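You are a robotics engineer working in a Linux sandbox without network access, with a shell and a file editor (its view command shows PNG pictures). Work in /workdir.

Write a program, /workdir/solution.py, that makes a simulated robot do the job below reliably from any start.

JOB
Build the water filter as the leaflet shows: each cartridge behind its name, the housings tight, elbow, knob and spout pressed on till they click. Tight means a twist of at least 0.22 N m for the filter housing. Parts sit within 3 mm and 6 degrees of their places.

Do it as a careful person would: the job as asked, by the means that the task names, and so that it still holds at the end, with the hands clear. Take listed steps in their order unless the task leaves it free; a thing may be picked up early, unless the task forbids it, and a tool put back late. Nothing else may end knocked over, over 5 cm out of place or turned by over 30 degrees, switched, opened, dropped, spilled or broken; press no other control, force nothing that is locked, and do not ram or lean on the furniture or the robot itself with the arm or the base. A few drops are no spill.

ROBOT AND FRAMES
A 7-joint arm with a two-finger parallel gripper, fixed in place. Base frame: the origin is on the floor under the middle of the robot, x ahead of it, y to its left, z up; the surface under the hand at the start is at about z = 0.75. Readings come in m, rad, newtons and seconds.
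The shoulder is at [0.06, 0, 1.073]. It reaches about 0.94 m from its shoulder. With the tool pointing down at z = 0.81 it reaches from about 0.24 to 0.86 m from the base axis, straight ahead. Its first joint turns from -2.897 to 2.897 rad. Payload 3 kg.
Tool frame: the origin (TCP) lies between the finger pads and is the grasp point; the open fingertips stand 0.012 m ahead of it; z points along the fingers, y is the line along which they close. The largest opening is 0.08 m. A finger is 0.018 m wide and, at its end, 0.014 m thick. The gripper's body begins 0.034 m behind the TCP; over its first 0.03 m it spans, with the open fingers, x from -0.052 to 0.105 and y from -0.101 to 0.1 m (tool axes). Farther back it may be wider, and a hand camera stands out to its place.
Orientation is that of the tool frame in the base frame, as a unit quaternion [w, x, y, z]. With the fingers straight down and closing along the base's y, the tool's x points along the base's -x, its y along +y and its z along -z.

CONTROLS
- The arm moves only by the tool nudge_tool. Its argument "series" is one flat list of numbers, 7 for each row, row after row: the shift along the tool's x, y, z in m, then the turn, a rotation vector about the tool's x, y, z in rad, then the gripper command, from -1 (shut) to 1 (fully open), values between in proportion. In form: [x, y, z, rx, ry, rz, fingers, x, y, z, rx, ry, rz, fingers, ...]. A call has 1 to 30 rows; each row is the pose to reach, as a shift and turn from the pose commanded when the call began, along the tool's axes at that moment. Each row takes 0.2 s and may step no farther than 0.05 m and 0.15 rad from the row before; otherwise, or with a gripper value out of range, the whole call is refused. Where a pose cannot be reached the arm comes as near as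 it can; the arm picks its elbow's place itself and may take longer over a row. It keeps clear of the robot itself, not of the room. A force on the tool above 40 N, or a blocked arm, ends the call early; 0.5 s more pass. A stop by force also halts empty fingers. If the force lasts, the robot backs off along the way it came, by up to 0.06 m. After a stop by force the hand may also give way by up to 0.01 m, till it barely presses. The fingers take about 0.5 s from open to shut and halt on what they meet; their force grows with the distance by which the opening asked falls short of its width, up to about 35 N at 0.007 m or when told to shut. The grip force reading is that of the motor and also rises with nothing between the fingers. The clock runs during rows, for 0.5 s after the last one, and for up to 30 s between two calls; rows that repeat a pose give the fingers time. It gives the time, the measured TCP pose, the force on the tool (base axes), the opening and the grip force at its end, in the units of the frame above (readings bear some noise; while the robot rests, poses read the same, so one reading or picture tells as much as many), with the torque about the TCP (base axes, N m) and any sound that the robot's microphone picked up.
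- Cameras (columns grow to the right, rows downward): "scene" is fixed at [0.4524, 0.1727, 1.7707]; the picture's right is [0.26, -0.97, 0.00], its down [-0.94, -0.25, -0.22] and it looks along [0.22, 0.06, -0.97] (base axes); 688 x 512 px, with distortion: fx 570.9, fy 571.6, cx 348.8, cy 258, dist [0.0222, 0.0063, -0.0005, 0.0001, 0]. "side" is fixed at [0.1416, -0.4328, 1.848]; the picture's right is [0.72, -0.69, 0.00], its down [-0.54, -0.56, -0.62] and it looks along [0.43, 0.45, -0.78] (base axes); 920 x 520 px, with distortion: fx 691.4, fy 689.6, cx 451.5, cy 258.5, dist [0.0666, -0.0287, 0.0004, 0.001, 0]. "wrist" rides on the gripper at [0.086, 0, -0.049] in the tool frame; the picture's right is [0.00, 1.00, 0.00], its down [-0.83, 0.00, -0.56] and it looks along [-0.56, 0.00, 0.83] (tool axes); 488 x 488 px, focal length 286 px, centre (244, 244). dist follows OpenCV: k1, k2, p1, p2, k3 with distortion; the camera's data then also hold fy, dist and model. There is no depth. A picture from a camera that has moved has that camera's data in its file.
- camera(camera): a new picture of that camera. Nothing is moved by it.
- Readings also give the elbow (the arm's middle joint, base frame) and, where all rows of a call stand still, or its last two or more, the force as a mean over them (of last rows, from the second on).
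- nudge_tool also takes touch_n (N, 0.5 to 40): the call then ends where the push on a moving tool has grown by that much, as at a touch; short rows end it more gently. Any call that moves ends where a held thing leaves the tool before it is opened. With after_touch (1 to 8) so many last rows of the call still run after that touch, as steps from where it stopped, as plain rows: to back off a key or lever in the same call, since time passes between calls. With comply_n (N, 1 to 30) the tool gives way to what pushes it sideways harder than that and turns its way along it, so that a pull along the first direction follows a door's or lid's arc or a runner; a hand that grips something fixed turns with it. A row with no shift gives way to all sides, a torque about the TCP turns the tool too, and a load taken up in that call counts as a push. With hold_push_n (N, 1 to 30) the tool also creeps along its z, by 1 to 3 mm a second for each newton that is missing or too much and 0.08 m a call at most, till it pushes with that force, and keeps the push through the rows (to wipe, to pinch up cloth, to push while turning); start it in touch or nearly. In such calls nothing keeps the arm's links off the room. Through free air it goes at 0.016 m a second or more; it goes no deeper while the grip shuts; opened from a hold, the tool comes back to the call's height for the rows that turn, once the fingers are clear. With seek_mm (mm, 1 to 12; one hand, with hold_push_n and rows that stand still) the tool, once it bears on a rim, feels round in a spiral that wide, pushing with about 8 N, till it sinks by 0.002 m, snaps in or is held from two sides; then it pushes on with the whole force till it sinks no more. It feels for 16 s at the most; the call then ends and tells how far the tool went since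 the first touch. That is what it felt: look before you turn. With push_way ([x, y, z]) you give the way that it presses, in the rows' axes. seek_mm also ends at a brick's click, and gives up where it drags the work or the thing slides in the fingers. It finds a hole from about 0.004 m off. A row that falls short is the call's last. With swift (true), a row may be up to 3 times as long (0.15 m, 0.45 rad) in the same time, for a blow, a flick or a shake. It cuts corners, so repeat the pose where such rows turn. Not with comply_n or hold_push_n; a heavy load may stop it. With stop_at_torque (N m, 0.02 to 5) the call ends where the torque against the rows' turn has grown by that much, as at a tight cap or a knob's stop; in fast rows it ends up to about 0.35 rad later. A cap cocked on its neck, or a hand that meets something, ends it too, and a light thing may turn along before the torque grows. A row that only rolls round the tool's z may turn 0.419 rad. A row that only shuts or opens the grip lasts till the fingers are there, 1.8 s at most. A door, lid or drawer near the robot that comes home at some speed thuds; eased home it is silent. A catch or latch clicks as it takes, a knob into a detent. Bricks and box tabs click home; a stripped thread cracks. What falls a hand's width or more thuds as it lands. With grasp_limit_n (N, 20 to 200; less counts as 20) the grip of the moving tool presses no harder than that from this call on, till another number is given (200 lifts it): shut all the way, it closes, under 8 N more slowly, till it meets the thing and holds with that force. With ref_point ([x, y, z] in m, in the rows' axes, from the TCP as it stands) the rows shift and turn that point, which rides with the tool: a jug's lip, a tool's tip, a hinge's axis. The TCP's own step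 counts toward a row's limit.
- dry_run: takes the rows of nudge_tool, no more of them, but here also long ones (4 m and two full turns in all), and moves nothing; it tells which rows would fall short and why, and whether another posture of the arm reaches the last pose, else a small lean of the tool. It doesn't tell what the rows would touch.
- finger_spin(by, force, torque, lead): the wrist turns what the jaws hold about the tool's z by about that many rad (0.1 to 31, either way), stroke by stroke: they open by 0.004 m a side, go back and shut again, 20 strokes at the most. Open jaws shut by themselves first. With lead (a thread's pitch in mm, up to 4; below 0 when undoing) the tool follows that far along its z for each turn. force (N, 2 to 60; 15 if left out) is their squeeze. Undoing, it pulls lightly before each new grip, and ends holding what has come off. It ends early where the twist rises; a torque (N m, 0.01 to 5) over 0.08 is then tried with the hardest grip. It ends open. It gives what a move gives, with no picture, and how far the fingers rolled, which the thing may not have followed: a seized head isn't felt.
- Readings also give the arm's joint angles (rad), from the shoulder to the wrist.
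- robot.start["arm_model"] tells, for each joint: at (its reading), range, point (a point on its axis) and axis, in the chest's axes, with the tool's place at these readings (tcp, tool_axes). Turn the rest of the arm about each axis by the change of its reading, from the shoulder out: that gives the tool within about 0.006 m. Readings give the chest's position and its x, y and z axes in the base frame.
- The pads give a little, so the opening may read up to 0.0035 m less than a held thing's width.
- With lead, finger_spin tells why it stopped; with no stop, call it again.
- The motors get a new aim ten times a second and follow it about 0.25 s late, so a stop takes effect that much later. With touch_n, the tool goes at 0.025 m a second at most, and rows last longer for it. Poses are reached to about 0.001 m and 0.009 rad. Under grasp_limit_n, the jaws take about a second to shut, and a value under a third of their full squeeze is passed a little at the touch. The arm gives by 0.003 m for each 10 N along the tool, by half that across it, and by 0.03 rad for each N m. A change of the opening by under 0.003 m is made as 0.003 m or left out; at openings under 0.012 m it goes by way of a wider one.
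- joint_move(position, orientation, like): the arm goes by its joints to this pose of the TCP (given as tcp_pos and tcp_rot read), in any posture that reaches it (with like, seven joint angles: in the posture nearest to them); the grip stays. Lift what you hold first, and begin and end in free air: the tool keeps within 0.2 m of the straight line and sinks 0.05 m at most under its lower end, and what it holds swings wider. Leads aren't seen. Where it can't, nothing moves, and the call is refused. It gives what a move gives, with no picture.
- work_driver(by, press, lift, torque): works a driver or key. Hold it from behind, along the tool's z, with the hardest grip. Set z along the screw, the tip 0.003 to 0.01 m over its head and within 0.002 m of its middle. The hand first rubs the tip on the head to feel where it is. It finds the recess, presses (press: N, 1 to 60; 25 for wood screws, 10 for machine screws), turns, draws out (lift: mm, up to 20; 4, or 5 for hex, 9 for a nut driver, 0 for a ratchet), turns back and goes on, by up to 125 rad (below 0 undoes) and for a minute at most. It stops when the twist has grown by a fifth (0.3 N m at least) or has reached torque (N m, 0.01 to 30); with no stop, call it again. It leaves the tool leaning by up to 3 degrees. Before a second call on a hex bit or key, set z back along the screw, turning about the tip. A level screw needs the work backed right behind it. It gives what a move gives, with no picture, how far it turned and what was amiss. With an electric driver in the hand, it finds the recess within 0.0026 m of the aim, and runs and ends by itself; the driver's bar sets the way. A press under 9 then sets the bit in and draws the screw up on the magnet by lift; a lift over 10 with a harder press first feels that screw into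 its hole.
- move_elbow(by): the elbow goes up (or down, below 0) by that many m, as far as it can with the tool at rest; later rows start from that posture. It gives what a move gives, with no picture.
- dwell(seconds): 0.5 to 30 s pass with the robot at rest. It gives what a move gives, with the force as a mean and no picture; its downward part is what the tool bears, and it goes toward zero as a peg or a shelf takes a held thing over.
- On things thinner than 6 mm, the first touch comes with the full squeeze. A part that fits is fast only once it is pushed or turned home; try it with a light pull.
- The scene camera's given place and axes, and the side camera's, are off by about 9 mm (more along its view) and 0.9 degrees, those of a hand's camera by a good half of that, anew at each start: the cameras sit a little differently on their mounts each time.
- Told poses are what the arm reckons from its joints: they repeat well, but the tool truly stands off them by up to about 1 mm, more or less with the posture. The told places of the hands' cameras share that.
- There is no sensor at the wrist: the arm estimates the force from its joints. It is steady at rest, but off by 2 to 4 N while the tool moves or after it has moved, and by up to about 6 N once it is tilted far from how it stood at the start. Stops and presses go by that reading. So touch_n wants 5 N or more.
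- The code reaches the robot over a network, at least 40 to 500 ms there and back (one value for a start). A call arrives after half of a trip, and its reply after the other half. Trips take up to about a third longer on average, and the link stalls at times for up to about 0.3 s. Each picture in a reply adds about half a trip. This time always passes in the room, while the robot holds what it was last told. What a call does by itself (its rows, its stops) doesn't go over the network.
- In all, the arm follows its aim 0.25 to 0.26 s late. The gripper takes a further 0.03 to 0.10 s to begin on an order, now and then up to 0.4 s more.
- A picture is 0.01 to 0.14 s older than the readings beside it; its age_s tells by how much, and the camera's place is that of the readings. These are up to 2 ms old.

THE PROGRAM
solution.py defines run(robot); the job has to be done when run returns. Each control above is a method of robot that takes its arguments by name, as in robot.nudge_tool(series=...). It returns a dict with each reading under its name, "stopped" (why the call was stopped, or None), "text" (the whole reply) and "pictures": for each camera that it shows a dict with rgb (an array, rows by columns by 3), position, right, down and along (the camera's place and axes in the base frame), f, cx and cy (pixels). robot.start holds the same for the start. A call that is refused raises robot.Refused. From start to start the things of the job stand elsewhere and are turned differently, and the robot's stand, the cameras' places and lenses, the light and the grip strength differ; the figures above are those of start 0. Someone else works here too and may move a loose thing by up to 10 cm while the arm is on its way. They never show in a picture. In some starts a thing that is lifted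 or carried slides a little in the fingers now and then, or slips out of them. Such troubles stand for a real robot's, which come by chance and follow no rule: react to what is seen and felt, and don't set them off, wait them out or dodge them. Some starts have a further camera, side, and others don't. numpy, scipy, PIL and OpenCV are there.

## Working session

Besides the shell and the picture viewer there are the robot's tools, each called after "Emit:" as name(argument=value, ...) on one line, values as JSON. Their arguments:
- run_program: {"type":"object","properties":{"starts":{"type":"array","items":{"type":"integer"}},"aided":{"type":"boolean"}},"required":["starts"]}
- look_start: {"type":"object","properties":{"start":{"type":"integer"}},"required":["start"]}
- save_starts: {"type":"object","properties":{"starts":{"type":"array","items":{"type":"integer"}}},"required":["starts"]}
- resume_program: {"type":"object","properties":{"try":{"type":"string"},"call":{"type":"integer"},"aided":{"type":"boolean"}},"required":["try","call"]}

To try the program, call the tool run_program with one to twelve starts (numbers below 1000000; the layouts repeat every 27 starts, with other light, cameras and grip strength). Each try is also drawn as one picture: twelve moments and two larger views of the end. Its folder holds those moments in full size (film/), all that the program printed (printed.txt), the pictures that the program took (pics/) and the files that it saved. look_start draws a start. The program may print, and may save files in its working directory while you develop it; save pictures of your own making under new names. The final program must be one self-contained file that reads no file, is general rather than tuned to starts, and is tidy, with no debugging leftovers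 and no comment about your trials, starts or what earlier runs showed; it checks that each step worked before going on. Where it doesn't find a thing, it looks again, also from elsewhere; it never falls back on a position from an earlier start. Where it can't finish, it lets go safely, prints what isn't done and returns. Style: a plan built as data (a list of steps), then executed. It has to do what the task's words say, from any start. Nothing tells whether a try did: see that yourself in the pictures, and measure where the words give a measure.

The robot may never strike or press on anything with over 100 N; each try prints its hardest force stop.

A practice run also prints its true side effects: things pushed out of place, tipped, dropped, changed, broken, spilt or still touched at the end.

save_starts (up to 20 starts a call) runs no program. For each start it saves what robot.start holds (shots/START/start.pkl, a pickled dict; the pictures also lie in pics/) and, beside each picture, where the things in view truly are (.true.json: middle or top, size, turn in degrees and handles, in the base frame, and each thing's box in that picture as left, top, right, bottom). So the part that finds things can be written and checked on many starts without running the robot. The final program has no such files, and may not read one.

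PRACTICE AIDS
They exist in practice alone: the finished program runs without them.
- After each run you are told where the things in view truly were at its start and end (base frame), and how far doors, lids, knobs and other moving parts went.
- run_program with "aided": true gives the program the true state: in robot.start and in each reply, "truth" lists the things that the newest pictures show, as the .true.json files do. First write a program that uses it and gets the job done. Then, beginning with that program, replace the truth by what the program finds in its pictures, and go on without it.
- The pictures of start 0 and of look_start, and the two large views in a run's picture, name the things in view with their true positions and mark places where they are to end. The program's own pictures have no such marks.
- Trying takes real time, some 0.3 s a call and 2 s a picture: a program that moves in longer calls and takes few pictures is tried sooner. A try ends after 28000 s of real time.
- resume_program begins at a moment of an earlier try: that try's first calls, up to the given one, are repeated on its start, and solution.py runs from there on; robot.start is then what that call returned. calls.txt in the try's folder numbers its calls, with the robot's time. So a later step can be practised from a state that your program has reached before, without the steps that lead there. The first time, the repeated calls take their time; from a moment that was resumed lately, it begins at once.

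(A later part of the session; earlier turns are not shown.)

Emit:
run_program(starts=[92,96,98,99,100,102,105,107,82])

```text
start 92: the program ran to its end; ended at 1513 s after 541 calls; force stops 0; side effects: none; picture: runs/020_start92/film.png
truly, at the start (base frame, m): filter base middle [0.608, -0.023, 0.779], turned -162.0 degrees; seal ring middle [0.567, 0.207, 0.768], turned 95.0 degrees; sediment cartridge middle [0.753, 0.325, 0.803], turned 95.0 degrees; seal ring middle [0.665, 0.216, 0.768], turned 95.0 degrees; carbon cartridge middle [0.537, 0.312, 0.803], turned -94.0 degrees; seal ring middle [0.762, 0.226, 0.768], turned 95.0 degrees; mineral cartridge middle [0.637, 0.314, 0.803], turned 65.0 degrees; filter housing middle [0.565, -0.215, 0.822], turned 85.0 degrees; filter housing middle [0.663, -0.223, 0.822], turned 85.0 degrees; filter housing middle [0.746, -0.248, 0.822], turned 158.0 degrees; inlet elbow middle [0.545, -0.319, 0.78], turned -95.0 degrees; valve knob middle [0.642, -0.328, 0.768], turned 85.0 degrees; filter spout middle [0.738, -0.336, 0.844], turned -95.0 degrees; housing board middle [0.659, -0.271, 0.762], turned -95.0 degrees; checked towel middle [0.654, -0.5, 0.773], its own corners [[0.659, -0.494, 0.751], [0.725, -0.428, 0.756], [0.62, -0.494, 0.78], [0.523, -0.478, 0.751]], 20% lying open
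truly, at the end (base frame, m): filter base middle [0.608, -0.023, 0.779], turned -163.0 degrees; seal ring middle [0.699, -0.024, 0.78], turned -83.0 degrees; sediment cartridge middle [0.7, -0.024, 0.837], turned 67.0 degrees; seal ring middle [0.616, -0.05, 0.78], turned 158.0 degrees; carbon cartridge middle [0.616, -0.05, 0.837], turned -121.0 degrees; seal ring middle [0.532, -0.075, 0.78], turned -50.0 degrees; mineral cartridge middle [0.532, -0.076, 0.837], turned -53.0 degrees; filter housing middle [0.7, -0.023, 0.846], turned -149.0 degrees; filter housing middle [0.616, -0.05, 0.846], turned -29.0 degrees; filter housing middle [0.532, -0.076, 0.846], turned -87.0 degrees; inlet elbow middle [0.694, 0.063, 0.8], turned -163.0 degrees; valve knob middle [0.594, 0.021, 0.794], turned -3.0 degrees; filter spout middle [0.483, 0.014, 0.865], turned -163.0 degrees
The water filter is built.

start 96: the program ran to its end; ended at 1634 s after 614 calls; force stops 0; side effects: none; picture: runs/020_start96/film.png
truly, at the start (base frame, m): filter base middle [0.626, 0.128, 0.779], turned -170.0 degrees; seal ring middle [0.556, 0.302, 0.768], turned 97.0 degrees; sediment cartridge middle [0.738, 0.426, 0.803], turned 97.0 degrees; seal ring middle [0.654, 0.315, 0.768], turned 97.0 degrees; carbon cartridge middle [0.544, 0.402, 0.803], turned 97.0 degrees; seal ring middle [0.751, 0.327, 0.768], turned 97.0 degrees; mineral cartridge middle [0.651, 0.426, 0.803], turned -98.0 degrees; filter housing middle [0.569, -0.129, 0.822], turned 90.0 degrees; filter housing middle [0.667, -0.129, 0.822], turned 90.0 degrees; filter housing middle [0.755, -0.134, 0.822], turned 78.0 degrees; inlet elbow middle [0.558, -0.236, 0.78], turned -90.0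 degrees; valve knob middle [0.673, -0.246, 0.768], turned -97.0 degrees; filter spout middle [0.752, -0.235, 0.844], turned -90.0 degrees; cartridge board middle [0.648, 0.362, 0.758], turned -83.0 degrees; napkin middle [0.616, 0.564, 0.77], its own corners [[0.641, 0.544, 0.751], [0.505, 0.536, 0.77], [0.535, 0.582, 0.814], [0.758, 0.584, 0.756]], 21% lying open
truly, at the end (base frame, m): filter base middle [0.626, 0.127, 0.779], turned -170.0 degrees; seal ring middle [0.544, 0.084, 0.78], turned 58.0 degrees; sediment cartridge middle [0.718, 0.114, 0.837], turned -13.0 degrees; seal ring middle [0.718, 0.115, 0.78], turned 60.0 degrees; carbon cartridge middle [0.632, 0.099, 0.837], turned 92.0 degrees; seal ring middle [0.631, 0.098, 0.78], turned 46.0 degrees; mineral cartridge middle [0.545, 0.084, 0.837], turned 91.0 degrees; filter housing middle [0.631, 0.099, 0.846], turned 73.0 degrees; filter housing middle [0.718, 0.114, 0.846], turned 120.0 degrees; filter housing middle [0.544, 0.084, 0.846], turned -130.0 degrees; inlet elbow middle [0.724, 0.2, 0.8], turned -172.0 degrees; valve knob middle [0.619, 0.172, 0.794], turned 125.0 degrees; filter spout middle [0.507, 0.18, 0.865], turned -169.0 degrees; cartridge board middle [0.648, 0.362, 0.758], turned -83.0 degrees
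knob: it has slid in the fingers
The water filter is built.

start 98: the program ran to its end; ended at 1377 s after 529 calls; force stops 0; side effects: none; picture: runs/020_start98/film.png
truly, at the start (base frame, m): filter base middle [0.647, 0.001, 0.779], turned -133.0 degrees; seal ring middle [0.558, 0.225, 0.768], turned 90.0 degrees; sediment cartridge middle [0.754, 0.325, 0.803], turned 90.0 degrees; seal ring middle [0.656, 0.225, 0.768], turned 90.0 degrees; carbon cartridge middle [0.558, 0.325, 0.803], turned 90.0 degrees; seal ring middle [0.754, 0.225, 0.768], turned 90.0 degrees; mineral cartridge middle [0.656, 0.325, 0.803], turned 90.0 degrees; filter housing middle [0.562, -0.223, 0.822], turned 89.0 degrees; filter housing middle [0.671, -0.212, 0.822], turned 16.0 degrees; filter housing middle [0.758, -0.228, 0.822], turned 89.0 degrees; inlet elbow middle [0.547, -0.329, 0.78], turned -91.0 degrees; valve knob middle [0.645, -0.331, 0.768], turned 89.0 degrees; filter spout middle [0.741, -0.334, 0.844], turned -92.0 degrees; housing board middle [0.659, -0.274, 0.762], turned -91.0 degrees
truly, at the end (base frame, m): filter base middle [0.647, 0.001, 0.779], turned -133.0 degrees; seal ring middle [0.609, -0.082, 0.78], turned -30.0 degrees; sediment cartridge middle [0.727, 0.046, 0.837], turned 93.0 degrees; seal ring middle [0.668, -0.018, 0.78], turned 18.0 degrees; carbon cartridge middle [0.668, -0.017, 0.837], turned 32.0 degrees; seal ring middle [0.728, 0.046, 0.78], turned -40.0 degrees; mineral cartridge middle [0.608, -0.083, 0.837], turned -73.0 degrees; filter housing middle [0.728, 0.047, 0.846], turned -39.0 degrees; filter housing middle [0.668, -0.018, 0.846], turned 20.0 degrees; filter housing middle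 [0.608, -0.082, 0.846], turned 37.0 degrees; inlet elbow middle [0.679, 0.119, 0.8], turned -133.0 degrees; valve knob middle [0.614, 0.033, 0.794], turned 31.0 degrees; filter spout middle [0.521, -0.029, 0.865], turned -133.0 degrees; housing board middle [0.659, -0.274, 0.762], turned -91.0 degrees
The water filter is built.

start 99: the program ran to its end; ended at 1303 s after 547 calls; force stops 0; side effects: none; picture: runs/020_start99/film.png
truly, at the start (base frame, m): filter base middle [0.683, -0.011, 0.779], turned -8.0 degrees; seal ring middle [0.602, 0.213, 0.768], turned 93.0 degrees; sediment cartridge middle [0.792, 0.324, 0.803], turned 93.0 degrees; seal ring middle [0.7, 0.219, 0.768], turned 93.0 degrees; carbon cartridge middle [0.596, 0.313, 0.803], turned 93.0 degrees; seal ring middle [0.797, 0.224, 0.768], turned 93.0 degrees; mineral cartridge middle [0.694, 0.319, 0.803], turned 93.0 degrees; filter housing middle [0.61, -0.224, 0.822], turned 90.0 degrees; filter housing middle [0.719, -0.225, 0.822], turned -56.0 degrees; filter housing middle [0.806, -0.225, 0.822], turned 90.0 degrees; inlet elbow middle [0.618, -0.33, 0.78], turned -116.0 degrees; valve knob middle [0.71, -0.333, 0.768], turned -2.0 degrees; filter spout middle [0.791, -0.331, 0.844], turned -90.0 degrees
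truly, at the end (base frame, m): filter base middle [0.683, -0.011, 0.779], turned -8.0 degrees; seal ring middle [0.601, 0.03, 0.78], turned -171.0 degrees; sediment cartridge middle [0.6, 0.029, 0.837], turned 130.0 degrees; seal ring middle [0.687, 0.017, 0.78], turned 26.0 degrees; carbon cartridge middle [0.687, 0.017, 0.837], turned -125.0 degrees; seal ring middle [0.774, 0.005, 0.78], turned -54.0 degrees; mineral cartridge middle [0.774, 0.004, 0.837], turned -169.0 degrees; filter housing middle [0.6, 0.029, 0.846], turned 50.0 degrees; filter housing middle [0.687, 0.017, 0.846], turned 161.0 degrees; filter housing middle [0.774, 0.004, 0.846], turned 79.0 degrees; inlet elbow middle [0.568, -0.052, 0.8], turned -10.0 degrees; valve knob middle [0.677, -0.057, 0.794], turned 126.0 degrees; filter spout middle [0.78, -0.098, 0.865], turned -8.0 degrees; filter leaflet middle [1.001, -0.019, 0.883], turned -91.0 degrees; housing board middle [0.708, -0.272, 0.762], turned -90.0 degrees
The water filter is built.

start 100: the program ran to its end; ended at 1550 s after 627 calls; force stops 0; side effects: none; picture: runs/020_start100/film.png
truly, at the start (base frame, m): filter base middle [0.499, 0.549, 0.779], turned -44.0 degrees; seal ring middle [0.234, 0.613, 0.768], turned 142.0 degrees; sediment cartridge middle [0.276, 0.829, 0.803], turned 142.0 degrees; seal ring middle [0.294, 0.69, 0.768], turned 142.0 degrees; carbon cartridge middle [0.155, 0.675, 0.803], turned 142.0 degrees; seal ring middle [0.355, 0.768, 0.768], turned 142.0 degrees; mineral cartridge middle [0.216, 0.752, 0.803], turned 142.0 degrees; filter housing middle [0.567, 0.283, 0.822], turned 132.0 degrees; filter housing middle [0.609, 0.357, 0.822], turned -34.0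 degrees; filter housing middle [0.713, 0.414, 0.822], turned 132.0 degrees; inlet elbow middle [0.629, 0.196, 0.78], turned -48.0 degrees; valve knob middle [0.714, 0.268, 0.768], turned 8.0 degrees; filter spout middle [0.774, 0.326, 0.844], turned -48.0 degrees
truly, at the end (base frame, m): filter base middle [0.499, 0.549, 0.779], turned -44.0 degrees; seal ring middle [0.455, 0.63, 0.78], turned 67.0 degrees; sediment cartridge middle [0.455, 0.63, 0.837], turned 53.0 degrees; seal ring middle [0.518, 0.569, 0.78], turned 37.0 degrees; carbon cartridge middle [0.519, 0.57, 0.837], turned -78.0 degrees; seal ring middle [0.583, 0.508, 0.78], turned 12.0 degrees; mineral cartridge middle [0.583, 0.509, 0.837], turned -66.0 degrees; filter housing middle [0.455, 0.63, 0.846], turned 154.0 degrees; filter housing middle [0.519, 0.569, 0.846], turned -45.0 degrees; filter housing middle [0.582, 0.508, 0.846], turned 62.0 degrees; inlet elbow middle [0.382, 0.583, 0.8], turned -44.0 degrees; valve knob middle [0.468, 0.516, 0.794], turned -47.0 degrees; filter spout middle [0.527, 0.422, 0.865], turned -44.0 degrees; housing board middle [0.672, 0.313, 0.762], turned -48.0 degrees; cartridge board middle [0.257, 0.72, 0.758], turned -38.0 degrees; filter leaflet middle [0.637, 0.773, 0.883], turned -43.0 degrees
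housing: it caught on its way down
knob: the part slipped from the fingers
knob: no grip leads to its place
The water filter is built.

start 102: the program ran to its end; ended at 1444 s after 551 calls; force stops 0; side effects: none; picture: runs/020_start102/film.png
truly, at the start (base frame, m): filter base middle [0.637, 0.053, 0.779], turned -177.0 degrees; seal ring middle [0.57, 0.316, 0.768], turned 97.0 degrees; sediment cartridge middle [0.753, 0.439, 0.803], turned 97.0 degrees; seal ring middle [0.668, 0.328, 0.768], turned 97.0 degrees; carbon cartridge middle [0.558, 0.415, 0.803], turned 97.0 degrees; seal ring middle [0.765, 0.34, 0.768], turned 97.0 degrees; mineral cartridge middle [0.656, 0.427, 0.803], turned 97.0 degrees; filter housing middle [0.585, -0.123, 0.822], turned 86.0 degrees; filter housing middle [0.668, -0.125, 0.822], turned 83.0 degrees; filter housing middle [0.765, -0.138, 0.822], turned 83.0 degrees; inlet elbow middle [0.545, -0.217, 0.78], turned -97.0 degrees; valve knob middle [0.643, -0.229, 0.768], turned 83.0 degrees; filter spout middle [0.738, -0.242, 0.844], turned -97.0 degrees; housing board middle [0.662, -0.173, 0.762], turned -97.0 degrees; checked towel middle [0.654, -0.4, 0.773], its own corners [[0.659, -0.394, 0.751], [0.725, -0.328, 0.756], [0.62, -0.394, 0.78], [0.523, -0.378, 0.751]], 20% lying open
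truly, at the end (base frame, m): filter base middle [0.636, 0.051, 0.779], turned -178.0 degrees; seal ring middle [0.55, 0.021, 0.78], turned -166.0 degrees; sediment cartridge middle [0.725, 0.027, 0.837], turned 84.0 degrees; seal ring middle [0.725, 0.026, 0.78], turned -109.0 degrees; carbon cartridge middle [0.638, 0.024, 0.837], turned 85.0 degrees; seal ring middle [0.638, 0.024, 0.78], turned -109.0 degrees; mineral cartridge middle [0.549, 0.021, 0.837], turned 54.0 degrees; filter housing middle [0.637, 0.023, 0.846], turned -91.0 degrees; filter housing middle [0.725, 0.027, 0.846], turned 55.0 degrees; filter housing middle [0.549, 0.02, 0.846], turned 60.0 degrees; inlet elbow middle [0.742, 0.112, 0.8], turned -180.0 degrees; valve knob middle [0.635, 0.097, 0.794], turned -48.0 degrees; filter spout middle [0.525, 0.12, 0.865], turned -177.0 degrees; cartridge board middle [0.662, 0.375, 0.758], turned -83.0 degrees
The water filter is built.

start 105: the program ran to its end; ended at 1287 s after 521 calls; force stops 0; side effects: none; picture: runs/020_start105/film.png
truly, at the start (base frame, m): filter base middle [0.669, 0.051, 0.779], turned -160.0 degrees; seal ring middle [0.556, 0.276, 0.768], turned 92.0 degrees; sediment cartridge middle [0.744, 0.373, 0.803], turned 60.0 degrees; seal ring middle [0.654, 0.279, 0.768], turned 92.0 degrees; carbon cartridge middle [0.553, 0.376, 0.803], turned 92.0 degrees; seal ring middle [0.752, 0.282, 0.768], turned 92.0 degrees; mineral cartridge middle [0.634, 0.378, 0.803], turned 42.0 degrees; filter housing middle [0.581, -0.171, 0.822], turned 79.0 degrees; filter housing middle [0.67, -0.162, 0.822], turned -86.0 degrees; filter housing middle [0.761, -0.193, 0.822], turned 85.0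 degrees; inlet elbow middle [0.545, -0.281, 0.78], turned -95.0 degrees; valve knob middle [0.656, -0.31, 0.768], turned -85.0 degrees; filter spout middle [0.738, -0.298, 0.844], turned -95.0 degrees; cartridge board middle [0.653, 0.327, 0.758], turned -88.0 degrees; napkin middle [0.617, 0.514, 0.77], its own corners [[0.641, 0.493, 0.751], [0.505, 0.486, 0.77], [0.535, 0.532, 0.814], [0.758, 0.534, 0.756]], 21% lying open
truly, at the end (base frame, m): filter base middle [0.667, 0.05, 0.779], turned -161.0 degrees; seal ring middle [0.593, -0.006, 0.78], turned 52.0 degrees; sediment cartridge middle [0.759, 0.053, 0.837], turned -55.0 degrees; seal ring middle [0.759, 0.053, 0.78], turned 66.0 degrees; carbon cartridge middle [0.676, 0.024, 0.837], turned 111.0 degrees; seal ring middle [0.677, 0.024, 0.78], turned 170.0 degrees; mineral cartridge middle [0.594, -0.006, 0.837], turned 46.0 degrees; filter housing middle [0.759, 0.053, 0.846], turned -80.0 degrees; filter housing middle [0.676, 0.024, 0.846], turned 103.0 degrees; filter housing middle [0.593, -0.006, 0.846], turned 105.0 degrees; inlet elbow middle [0.75, 0.139, 0.8], turned -160.0 degrees; valve knob middle [0.652, 0.093, 0.794], turned -170.0 degrees; filter spout middle [0.541, 0.082, 0.865], turned -161.0 degrees; cartridge board middle [0.653, 0.327, 0.758], turned -88.0 degrees
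The water filter is built.

start 107: the program ran to its end; ended at 2131 s after 965 calls; force stops 0; side effects: filter mineral on the floor; picture: runs/020_start107/film.png
truly, at the start (base frame, m): filter base middle [0.702, 0.129, 0.779], turned 177.0 degrees; seal ring middle [0.602, 0.352, 0.768], turned 95.0 degrees; sediment cartridge middle [0.789, 0.467, 0.803], turned 95.0 degrees; seal ring middle [0.7, 0.36, 0.768], turned 95.0 degrees; carbon cartridge middle [0.594, 0.452, 0.803], turned 95.0 degrees; seal ring middle [0.797, 0.367, 0.768], turned 95.0 degrees; mineral cartridge middle [0.692, 0.459, 0.803], turned 95.0 degrees; filter housing middle [0.606, -0.08, 0.822], turned 94.0 degrees; filter housing middle [0.704, -0.074, 0.822], turned 94.0 degrees; filter housing middle [0.816, -0.053, 0.822], turned 3.0 degrees; inlet elbow middle [0.601, -0.187, 0.78], turned -86.0 degrees; valve knob middle [0.699, -0.18, 0.768], turned 94.0 degrees; filter spout middle [0.795, -0.174, 0.844], turned -86.0 degrees; checked towel middle [0.704, -0.35, 0.773], its own corners [[0.709, -0.344, 0.751], [0.775, -0.278, 0.756], [0.67, -0.344, 0.78], [0.573, -0.328, 0.751]], 20% lying open
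truly, at the end (base frame, m): filter base middle [0.637, 0.095, 0.779], turned 171.0 degrees; seal ring middle [0.632, 0.067, 0.78], turned -78.0 degrees; sediment cartridge middle [0.719, 0.053, 0.837], turned 11.0 degrees; seal ring middle [0.719, 0.053, 0.78], turned -116.0 degrees; carbon cartridge middle [0.632, 0.067, 0.837], turned 70.0 degrees; seal ring middle [0.546, 0.081, 0.78], turned -48.0 degrees; mineral cartridge middle [0.133, 0.535, 0.021], turned 70.0 degrees; filter housing middle [0.606, -0.08, 0.822], turned 94.0 degrees; filter housing middle [0.704, -0.074, 0.822], turned 94.0 degrees; filter housing middle [0.816, -0.053, 0.822], turned 3.0 degrees; inlet elbow middle [0.601, -0.187, 0.78], turned -86.0 degrees; valve knob middle [0.699, -0.18, 0.768], turned 94.0 degrees; filter spout middle [0.795, -0.174, 0.844], turned -86.0 degrees; napkin middle [0.667, 0.614, 0.77], its own corners [[0.691, 0.593, 0.751], [0.555, 0.586, 0.77], [0.585, 0.632, 0.814], [0.808, 0.634, 0.756]], 21% lying open; cartridge board middle [0.696, 0.407, 0.758], turned -85.0 degrees
mineral cartridge: the part slipped from the fingers
mineral cartridge: the mineral cartridge is nowhere to be seen
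mineral cartridge: the mineral cartridge is nowhere to be seen
mineral cartridge: the mineral cartridge is nowhere to be seen
mineral cartridge: the mineral cartridge is nowhere to be seen
mineral cartridge: the mineral cartridge is nowhere to be seen
mineral cartridge: the mineral cartridge is nowhere to be seen
mineral cartridge: the mineral cartridge is nowhere to be seen
mineral cartridge: the mineral cartridge is nowhere to be seen
mineral cartridge: the mineral cartridge is nowhere to be seen
mineral cartridge: the mineral cartridge is nowhere to be seen
mineral cartridge: the mineral cartridge is nowhere to be seen
Not done: mineral cartridge, housing, housing, housing, elbow, knob, spout

start 82: the program ran to its end; ended at 1547 s after 596 calls; force stops 0; side effects: none; picture: runs/020_start82/film.png
truly, at the start (base frame, m): filter base middle [0.642, 0.096, 0.779], turned -32.0 degrees; seal ring middle [0.575, 0.315, 0.768], turned 92.0 degrees; sediment cartridge middle [0.785, 0.418, 0.803], turned 155.0 degrees; seal ring middle [0.673, 0.318, 0.768], turned 92.0 degrees; carbon cartridge middle [0.572, 0.415, 0.803], turned 92.0 degrees; seal ring middle [0.771, 0.321, 0.768], turned 92.0 degrees; mineral cartridge middle [0.689, 0.423, 0.803], turned 6.0 degrees; filter housing middle [0.574, -0.128, 0.822], turned -171.0 degrees; filter housing middle [0.658, -0.118, 0.822], turned 91.0 degrees; filter housing middle [0.763, -0.135, 0.822], turned 34.0 degrees; inlet elbow middle [0.549, -0.225, 0.78], turned -89.0 degrees; valve knob middle [0.648, -0.224, 0.768], turned 91.0 degrees; filter spout middle [0.744, -0.223, 0.844], turned -89.0 degrees; housing board middle [0.659, -0.166, 0.762], turned -89.0 degrees;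 cartridge board middle [0.671, 0.366, 0.758], turned -88.0 degrees
truly, at the end (base frame, m): filter base middle [0.64, 0.096, 0.779], turned -32.0 degrees; seal ring middle [0.655, 0.12, 0.78], turned 134.0 degrees; sediment cartridge middle [0.58, 0.165, 0.837], turned 19.0 degrees; seal ring middle [0.58, 0.166, 0.78], turned 0.0 degrees; carbon cartridge middle [0.655, 0.119, 0.837], turned 180.0 degrees; seal ring middle [0.729, 0.073, 0.78], turned 62.0 degrees; mineral cartridge middle [0.729, 0.073, 0.837], turned 20.0 degrees; filter housing middle [0.58, 0.166, 0.846], turned -136.0 degrees; filter housing middle [0.655, 0.12, 0.846], turned 47.0 degrees; filter housing middle [0.73, 0.073, 0.846], turned 33.0 degrees; inlet elbow middle [0.519, 0.104, 0.8], turned -32.0 degrees; valve knob middle [0.616, 0.056, 0.794], turned -151.0 degrees; filter spout middle [0.694, -0.023, 0.865], turned -32.0 degrees; filter leaflet middle [0.945, 0.097, 0.883], turned -90.0 degrees; housing board middle [0.659, -0.166, 0.762], turned -89.0 degrees; cartridge board middle [0.671, 0.366, 0.758], turned -88.0 degrees
looking round: the spout is nowhere to be seen
The water filter is built.
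```

```bash
cd /workdir && ls && ls runs | tail -15 && ls runs/020_start107 && cat runs/020_start107/printed.txt | tail -40
```

```text
cal.pkl
cam.py
col.pkl
dev.py
dv.py
e1.py
e2.py
e3.py
exp.py
g7.pkl
geo.py
h1.pkl
h2.pkl
lg.py
lib0.py
meas2.py
meas3.py
mk.sh
mon.sh
mon.txt
montage.py
mp.py
o1.txt
o2.txt
ob.py
pics
pr.py
runs
sh.py
shots
solution.py
src
src_017
src_018
src_020
start0
sub.py
t1.py
t10.py
t11.py
t12.py
t13.py
t14.py
t15.py
t16.py
t17.py
t18.py
t19.py
t2.py
t20.py
t21.py
t22.py
t23.py
t24.py
t25.py
t26.py
t27.py
t28.py
t29.py
t3.py
t30.py
t31.py
t32.py
t33.py
t34.py
t35.py
t36.py
t4.py
t5.py
t6.py
t7.py
t8.py
t9.py
tr.py
tv.sh
viz
019_start70
019_start76
019_start79
019_start83
019_start84
019_start88
020_start100
020_start102
020_start105
020_start107
020_start82
020_start92
020_start96
020_start98
020_start99
calls.txt
film
film.png
pics
printed.txt
solution.py
mineral cartridge: the part slipped from the fingers
mineral cartridge: the mineral cartridge is nowhere to be seen
mineral cartridge: the mineral cartridge is nowhere to be seen
mineral cartridge: the mineral cartridge is nowhere to be seen
mineral cartridge: the mineral cartridge is nowhere to be seen
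mineral cartridge: the mineral cartridge is nowhere to be seen
mineral cartridge: the mineral cartridge is nowhere to be seen
mineral cartridge: the mineral cartridge is nowhere to be seen
mineral cartridge: the mineral cartridge is nowhere to be seen
mineral cartridge: the mineral cartridge is nowhere to be seen
mineral cartridge: the mineral cartridge is nowhere to be seen
mineral cartridge: the mineral cartridge is nowhere to be seen
Not done: mineral cartridge, housing, housing, housing, elbow, knob, spout
```

View /workdir/runs/020_start107/film.png

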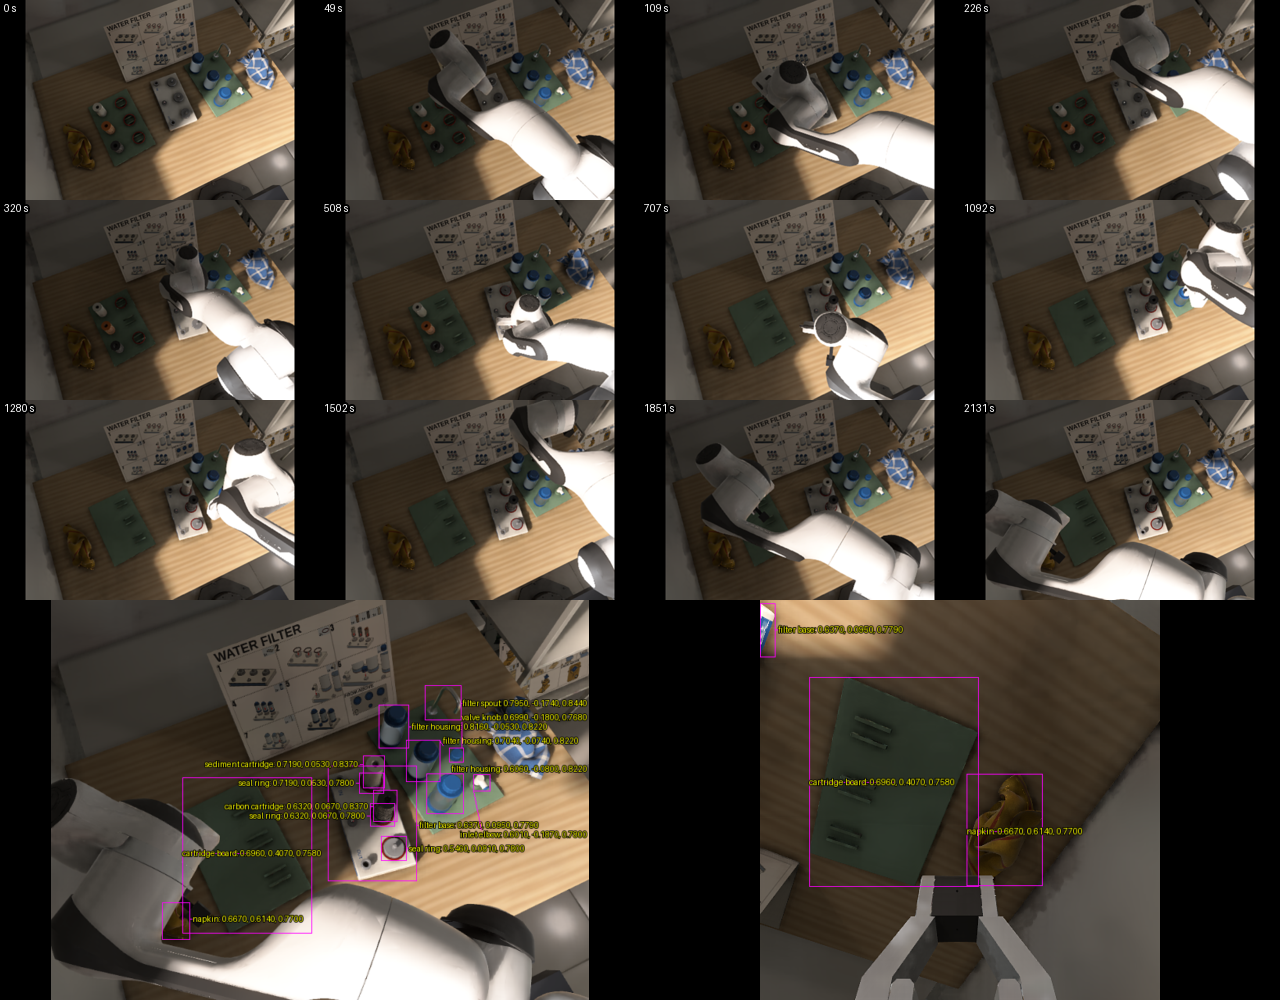

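```bash
cd /workdir && wc -l runs/020_start107/calls.txt && cut -c1-220 runs/020_start107/calls.txt | sed -n 1,200p | tail -110; ls runs/020_start107/pics | wc -l
```

```text
965 runs/020_start107/calls.txt
91 303.6 s camera
92 305.5 s nudge_tool
93 305.7 s camera
94 312.9 s nudge_tool
95 317.6 s nudge_tool
96 318.6 s nudge_tool
97 318.8 s camera
98 320.1 s nudge_tool
99 321.1 s nudge_tool
100 321.3 s camera
101 322.4 s nudge_tool
102 323.5 s nudge_tool
103 325.0 s nudge_tool
104 326.9 s nudge_tool
105 328.8 s nudge_tool
106 331.1 s nudge_tool
107 332.0 s nudge_tool
108 334.7 s nudge_tool
109 336.2 s nudge_tool
110 337.6 s nudge_tool
111 338.5 s nudge_tool
112 340.0 s nudge_tool
113 343.1 s nudge_tool
114 344.4 s nudge_tool
115 346.3 s nudge_tool
116 350.9 s nudge_tool
117 351.8 s nudge_tool
118 352.0 s camera
119 356.2 s nudge_tool
120 357.1 s nudge_tool
121 357.3 s camera
122 359.8 s move_elbow
123 363.5 s nudge_tool
124 364.5 s nudge_tool
125 364.7 s camera
126 367.6 s nudge_tool
127 374.5 s nudge_tool
128 381.3 s nudge_tool
129 382.2 s nudge_tool
130 382.4 s camera
131 383.5 s nudge_tool
132 385.8 s nudge_tool
133 387.7 s nudge_tool
134 387.9 s camera
135 389.8 s nudge_tool
136 390.0 s camera
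137 397.3 s nudge_tool
138 402.8 s nudge_tool
139 403.7 s nudge_tool
140 403.9 s camera
141 405.2 s nudge_tool
142 406.2 s nudge_tool
143 406.4 s camera
144 407.5 s nudge_tool
145 408.6 s nudge_tool
146 410.2 s nudge_tool
147 412.1 s nudge_tool
148 414.0 s nudge_tool
149 416.4 s nudge_tool
150 419.4 s nudge_tool
151 420.9 s nudge_tool
152 422.2 s nudge_tool
153 423.1 s nudge_tool
154 424.4 s nudge_tool
155 427.7 s nudge_tool
156 430.1 s nudge_tool
157 432.0 s nudge_tool
158 436.6 s nudge_tool
159 437.5 s nudge_tool
160 437.9 s camera
161 439.7 s move_elbow
162 443.3 s nudge_tool
163 444.2 s nudge_tool
164 444.4 s camera
165 449.6 s nudge_tool
166 449.9 s camera
167 452.8 s nudge_tool
168 459.0 s nudge_tool
169 464.8 s nudge_tool
170 464.9 s camera
171 466.0 s nudge_tool
172 468.4 s nudge_tool
173 469.9 s nudge_tool
174 470.1 s camera
175 471.9 s nudge_tool
176 472.1 s camera
177 479.6 s nudge_tool
178 482.0 s nudge_tool
179 482.9 s nudge_tool
180 483.1 s camera
181 484.4 s nudge_tool
182 485.4 s nudge_tool
183 485.6 s camera
184 486.7 s nudge_tool
185 487.9 s nudge_tool
186 489.3 s nudge_tool
187 491.1 s nudge_tool
188 492.9 s nudge_tool
189 495.8 s nudge_tool
190 496.6 s nudge_tool
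191 499.6 s nudge_tool
192 501.1 s nudge_tool
193 502.7 s nudge_tool
194 504.3 s nudge_tool
195 507.8 s nudge_tool
196 508.9 s nudge_tool
197 510.7 s nudge_tool
198 512.4 s nudge_tool
199 517.0 s nudge_tool
200 517.9 s nudge_tool
602
```

```bash
cd /workdir && cut -c1-220 runs/020_start107/calls.txt | sed -n 200,300p | tr '\n' ';'; echo; ls runs/020_start107/pics | sed -n 130,230p | tr '\n' ' '; cat sh.py
```

```text
200 517.9 s nudge_tool;201 518.2 s camera;202 522.8 s nudge_tool;203 523.7 s nudge_tool;204 523.9 s camera;205 530.0 s nudge_tool;206 530.9 s nudge_tool;207 531.1 s camera;208 534.2 s nudge_tool;209 540.0 s nudge_tool;210 540.3 s camera;211 541.6 s nudge_tool;212 542.5 s nudge_tool;213 544.8 s nudge_tool;214 546.4 s nudge_tool;215 546.5 s camera;216 548.3 s nudge_tool;217 548.5 s camera;218 555.8 s nudge_tool;219 556.7 s nudge_tool;220 556.9 s camera;221 558.0 s nudge_tool;222 558.2 s camera;223 559.3 s nudge_tool;224 560.2 s nudge_tool;225 562.4 s nudge_tool;226 563.8 s nudge_tool;227 565.3 s nudge_tool;228 567.0 s nudge_tool;229 569.1 s move_elbow;230 574.0 s nudge_tool;231 574.2 s camera;232 579.8 s nudge_tool;233 580.7 s nudge_tool;234 580.9 s camera;235 585.9 s nudge_tool;236 586.8 s nudge_tool;237 587.0 s camera;238 589.9 s nudge_tool;239 593.8 s nudge_tool;240 594.0 s camera;241 595.1 s nudge_tool;242 596.0 s nudge_tool;243 598.3 s nudge_tool;244 599.8 s nudge_tool;245 600.0 s camera;246 602.0 s nudge_tool;247 602.2 s camera;248 607.6 s nudge_tool;249 608.5 s nudge_tool;250 608.7 s camera;251 609.9 s nudge_tool;252 610.1 s camera;253 611.2 s nudge_tool;254 613.5 s nudge_tool;255 614.9 s nudge_tool;256 616.4 s nudge_tool;257 618.1 s nudge_tool;258 622.1 s nudge_tool;259 623.1 s nudge_tool;260 623.3 s camera;261 630.1 s nudge_tool;262 632.0 s nudge_tool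;263 632.9 s nudge_tool;264 633.1 s camera;265 638.2 s nudge_tool;266 639.2 s nudge_tool;267 639.4 s camera;268 642.1 s nudge_tool;269 648.6 s nudge_tool;270 651.5 s nudge_tool;271 652.4 s nudge_tool;272 652.6 s camera;273 653.7 s nudge_tool;274 654.6 s nudge_tool;275 657.1 s nudge_tool;276 658.6 s nudge_tool;277 658.8 s camera;278 660.7 s nudge_tool;279 660.9 s camera;280 667.4 s nudge_tool;281 670.2 s dwell;282 671.9 s nudge_tool;283 676.0 s nudge_tool;284 676.2 s camera;285 682.8 s nudge_tool;286 683.7 s nudge_tool;287 684.0 s camera;288 686.7 s move_elbow;289 693.0 s nudge_tool;290 694.0 s nudge_tool;291 694.1 s camera;292 701.8 s nudge_tool;293 707.4 s nudge_tool;294 708.3 s nudge_tool;295 708.5 s camera;296 714.3 s nudge_tool;297 715.3 s nudge_tool;298 715.5 s camera;299 718.9 s nudge_tool;300 719.0 s camera;
257_wrist.png 267_wrist.json 267_wrist.png 270_wrist.json 270_wrist.png 273_wrist.json 273_wrist.png 276_wrist.json 276_wrist.png 282_wrist.json 282_wrist.png 284_wrist.json 284_wrist.png 287_wrist.json 287_wrist.png 289_wrist.json 289_wrist.png 297_wrist.json 297_wrist.png 302_wrist.json 302_wrist.png 305_wrist.json 305_wrist.png 310_wrist.json 310_wrist.png 315_wrist.json 315_wrist.png 317_wrist.json 317_wrist.png 323_wrist.json 323_wrist.png 326_wrist.json 326_wrist.png 330_wrist.json 330_wrist.png 335_wrist.json 335_wrist.png 338_wrist.json 338_wrist.png 340_wrist.json 340_wrist.png 343_wrist.json 343_wrist.png 345_wrist.json 345_wrist.png 347_wrist.json 347_wrist.png 350_wrist.json 350_wrist.png 352_wrist.json 352_wrist.png 356_wrist.json 356_wrist.png 359_wrist.json 359_wrist.png 362_wrist.json 362_wrist.png 366_wrist.json 366_wrist.png 369_wrist.json 369_wrist.png 372_wrist.json 372_wrist.png 375_wrist.json 375_wrist.png 379_wrist.json 379_wrist.png 382_wrist.json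 382_wrist.png 385_wrist.json 385_wrist.png 389_wrist.json 389_wrist.png 391_wrist.json 391_wrist.png 394_wrist.json 394_wrist.png 397_wrist.json 397_wrist.png 402_wrist.json 402_wrist.png 405_wrist.json 405_wrist.png 408_wrist.json 408_wrist.png 410_wrist.json 410_wrist.png 412_wrist.json 412_wrist.png 415_wrist.json 415_wrist.png 419_wrist.json 419_wrist.png 422_wrist.json 422_wrist.png 425_wrist.json 425_wrist.png 428_wrist.json 428_wrist.png 432_wrist.json 432_wrist.png # usage: sh.py RUN scale cols calls...
from dv import *
V=load_run(sys.argv[1],[int(c) for c in sys.argv[4:]]); ims=[]
for c,v in V.items():
    B=[t.body for t in v.things if t.found and t.name!='board' and not (v.held and t.name==v.held.name and length(t.middle-v.held.middle)<.2 and t.pose[2,3]>.76 and t is min([u for u in v.things if u.name==t.name and u.found],key=lambda u:length(u.middle-v.held.middle)))]+([v.held.body] if v.held else [])
    ims.append(label(draw(v,[] if os.environ.get('RAW') else B,sc=float(sys.argv[2])),c))
save('m',mont(ims,int(sys.argv[3])))
```

```bash
cd /workdir && cat src/i_plan.py
```

```text
# ---------------------------------------------------------------------------------------------
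# The plan and its execution
# ---------------------------------------------------------------------------------------------

ATTEMPTS = 12


class Step(NamedTuple):
    """A part and its seat on the base (mm).

    It is let go `release` above the seat, after going `depth` into or over what takes it.
    `fasten` takes it there from just above. `secure` follows, with `secure_grip`, once it is on
    its seat to within `leeway` (mm and degrees).
    """
    name: str
    kind: Kind
    at: tuple
    height: float
    depth: float
    fasten: Callable
    release: float = 0.0
    secure: Callable = None
    secure_grip: Grip = None
    leeway: tuple = (3, 4.5)

    @property
    def seat(self):
        return pose_of(np.r_[self.at, self.height] * MM)

    def goal(self, base):
        return Place(base, shifted(self.seat, self.release * MM * Z), self.depth * MM)

    def misfit(self, base, thing):
        """How far a part is aside of the seat and above it, and by what angle it is turned."""
        offset = between(base.pose @ self.seat, thing.pose)
        angle = np.arccos(min(offset[2, 2], 1)) if self.kind.round else length(turn_of(offset))
        return length(offset[:2, 3]), offset[2, 3], angle

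    def is_engaged(self, base, thing):
        aside, above, angle = self.misfit(base, thing)
        return (thing.found and aside < self.leeway[0] * MM and above < 12 * MM
                and angle < self.leeway[1] * DEG)

    def is_home(self, base, thing):
        aside, above, angle = self.misfit(base, thing)
        return aside < 2.5 * MM and above < 2.2 * MM and angle < 4.5 * DEG


class Builder:
    """Carries out the steps of a plan, and checks each of them."""

    def __init__(self, robot, plan):
        self.robot, self.to_do = robot, list(plan)
        self.bench = Bench(robot, [Thing(step.name, step.kind) for step in plan])
        self.hand, self.arm = Hand(self.bench), self.bench.arm
        self.approved_site, self.tries_with_grip, self.hemmed_in = np.zeros(3), 0, set()

    def attempt(self, name, stage):
        """Repeats a stage until it tells of success."""
        troubled = False
        for _ in range(ATTEMPTS):
            try:
                if troubled:
                    self.hand.recover()
                troubled = False
                if stage():
                    return True
            except (Mishap, self.robot.Refused) as trouble:
                print(f"{name}: {trouble}")
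                troubled = True
        return False

    def strain(self, shift):
        """The cost of the most awkward step that is left, with the base shifted."""
        trial, worst = copy.copy(self.bench), 0.0
        trial.base = replace(trial.base, pose=shifted(trial.base.pose, shift))
        for step in self.to_do:
            kind = replace(step.kind, grips=[step.secure_grip]) if step.secure else step.kind
            part = Thing(step.name, kind, found=True)
            trial.loose = [part]
            worst = max(worst, Route(trial, part, step.goal(trial.base)).direct.min())
            trial.join_to_base(part, step.seat)
        return min(worst, DEAD_END_COST)

    def better_site(self):
        """The shift of the base toward the robot that is needed to reach all its seats, if any."""
        bench, base = self.bench, self.bench.base
        best, least = None, self.strain(np.zeros(3)) - 2.5
        relief, homeward = bench.relief(base), self.arm.linkage.azimuth(base.middle) + np.pi
        for distance in (0.04, 0.08, 0.12, 0.16):
            for veer in (0, -0.3, 0.3, -0.7, 0.7):
                shift = distance * heading(homeward + veer)
                swept = base.outline + np.linspace(shift / 4, shift, 4)[:, None]
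                is_open = relief.is_bare(swept) and bench.indoors(swept, 0.01).all()
                if is_open and least > 3 + 15 * distance:
                    cost = self.strain(shift) + 15 * distance
                    if cost < least:
                        best, least = shift, cost
        return best

    def base_is_handy(self):
        """Tells whether the base stands well; if not, it is slid nearer."""
        bench, base = self.bench, self.bench.base
        bench.find_missing()
        if length(base.pose[:3, 3] - self.approved_site) > 0.015:
            shift = self.better_site()
            if shift is not None:
                self.hand.slide(base, shift, bench.locate(base))
                bench.locate(base)
                return False
            self.approved_site = base.pose[:3, 3].copy()
        return True

    def route(self, thing, via_stop=False):
        """The way of a part. One that is not yet due only goes aside, away from the one that is."""
        due = self.part_for(self.to_do[0])
        goal = next(step for step in self.to_do if step.kind is thing.kind).goal(self.bench.base)
        if thing is due:
            return Route(self.bench, thing, goal, via_stop)
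        return Route(self.bench, thing, goal, via_stop=True, spare=due)

    def part_for(self, step):
        return next(thing for thing in self.bench.loose if thing.kind is step.kind)

    def take(self, thing):
        """Grasps a part, if there is a grip that leads on."""
        views = self.bench.locate(thing)
        grip = self.route(thing).first_grip()
        if grip is not None:
            self.hand.grasp(thing, grip, views)
            self.tries_with_grip, self.arm.clicked = 0, False
        return grip is not None

    def take_or_make_room(self, thing):
        """Grasps a part. If it is hemmed in, its like go first; then a neighbour is taken away."""
        if self.take(thing):
            return

        def leeway(other):
            offsets = other.outline - thing.middle
            return (length(offsets[:, :2]) - 0.6 * offsets[:, 2]).min()

        if thing in self.hemmed_in:
            for other in sorted(self.bench.loose, key=leeway):
                if other is not thing and leeway(other) < 0.04 and self.take(other):
                    return
        self.hemmed_in.add(thing)
        self.bench.loose.sort(key=lambda each: each is thing)
        raise Mishap("no grip leads to its place")

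    def deliver(self, via_stop=False):
        """Takes the held part to its place and tells so, or else to a stop on the way."""
        bench, hand, thing = self.bench, self.hand, self.bench.held
        self.tries_with_grip += 1
        hand.check_hold(bench.snap())
        bench.find_missing()
        route = self.route(thing, via_stop or self.tries_with_grip % 4 == 0)
        place = route.destination()
        hand.bring(place)
        if place.carrier is not bench.base:
            hand.stand(place)
            return False
        self.to_do[0].fasten(hand, place)
        thing.pose = route.goal.pose
        return True

    def inspect(self, thing, seat):
        """Looks at a part on its seat from two sides, to see how it sits."""
        bench, base = self.bench, self.bench.base
        thing.pose = base.pose @ seat
        views = [bench.look_at_thing(thing)]
        views.append(bench.look_at_thing(thing, views))
        base.found = bench.refine(base, views).support > 0.3
        doubt = [1.5 * MM, 1.5 * MM, thing.kind.rise, 1.5 * DEG, 1.5 * DEG, 4 * DEG]
        poses = base.pose @ seat @ np.array([np.eye(4), *thing.kind.faults])
        guesses = [Guess(Body(thing.kind.shape, pose), pose, doubt) for pose in poses]
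        for guess in guesses:
            fit(views, [guess], bench.bodies(thing))
        best = max(guesses, key=lambda guess: guess.support + 0.01 * (guess is guesses[0]))
        thing.pose, thing.found = best.pose, best.support > 0.3
        if not (base.found and thing.found):
            raise Mishap("it is not to be seen in its place")

    def advance(self, step):
        """Takes a step's part one stage on. Tells whether it is now home."""
        bench, base, pressed = self.bench, self.bench.base, step.fasten is Hand.press
        thing = self.part_for(step)
        if not bench.held and not self.base_is_handy():
            return False
        if not bench.held and not step.is_engaged(base, thing):
            self.take_or_make_room(thing)
            self.arm.expect_free(self.hand.rise(0.025))
        if bench.held:
            if not self.deliver():
                return False
        elif pressed and not self.arm.clicked:
            if not self.take(thing):
                raise Mishap("there is no grip to press it with")
            self.hand.press(step.goal(base))
        if step.secure:
            step.secure(self.hand, thing, base.pose @ step.seat)
        self.inspect(thing, step.seat)
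        if not step.is_home(base, thing) or pressed and not self.arm.clicked:
            return False
        bench.join_to_base(thing, step.seat)
        return True

    def do(self, step):
        self.bench.tried.clear()
        return self.attempt(step.name, lambda: self.advance(step))

    def build(self):
        if self.attempt("looking round", self.bench.survey):
            while self.to_do and self.do(self.to_do[0]):
                self.to_do.pop(0)

    def withdraw(self):
        """Puts down what the hand still holds, and takes the hand clear."""
        bench, arm = self.bench, self.arm

        def put_aside():
            if bench.held:
                self.deliver(via_stop=True)
            return True

        def leave():
            if bench.held:
                arm.feel(shifted(arm.pose, (TABLE - arm.pose[2, 3]) * Z))
                self.hand.let_go()
            return not self.hand.rise(max(TABLE + 0.28 - arm.pose[2, 3], 0.01))

        self.attempt("putting down", put_aside)
        self.attempt("withdrawing", leave)


PLAN = [
    *(Step("seal ring", RING, boss, PLATE_TOP, 0, Hand.drop, release=17,
           secure=Hand.pat_down, secure_grip=SEAL_PRESS, leeway=(8, 25)) for boss in BOSSES),
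    Step("sediment cartridge", SEDIMENT, BOSSES[0], BOSS_TOP, 16, Hand.stand),
    Step("carbon cartridge", CARBON, BOSSES[1], BOSS_TOP, 16, Hand.stand),
    Step("mineral cartridge", MINERAL, BOSSES[2], BOSS_TOP, 16, Hand.stand),
    *(Step("housing", HOUSING, boss, 32, 94, Hand.cover, release=6,
           secure=Hand.tighten, secure_grip=CAP_GRIP) for boss in BOSSES),
    Step("elbow", ELBOW, INLET, 30, 14, Hand.press),
    Step("knob", KNOB, VALVE, 33.3, 12, Hand.press),
    Step("spout", SPOUT, OUTLET, 30, 14, Hand.press),
]


def run(robot):
    builder = Builder(robot, PLAN)
    builder.build()
    builder.withdraw()
    if builder.to_do:
        print("Not done:", ", ".join(step.name for step in builder.to_do))
    else:
        print("The water filter is built.")
```

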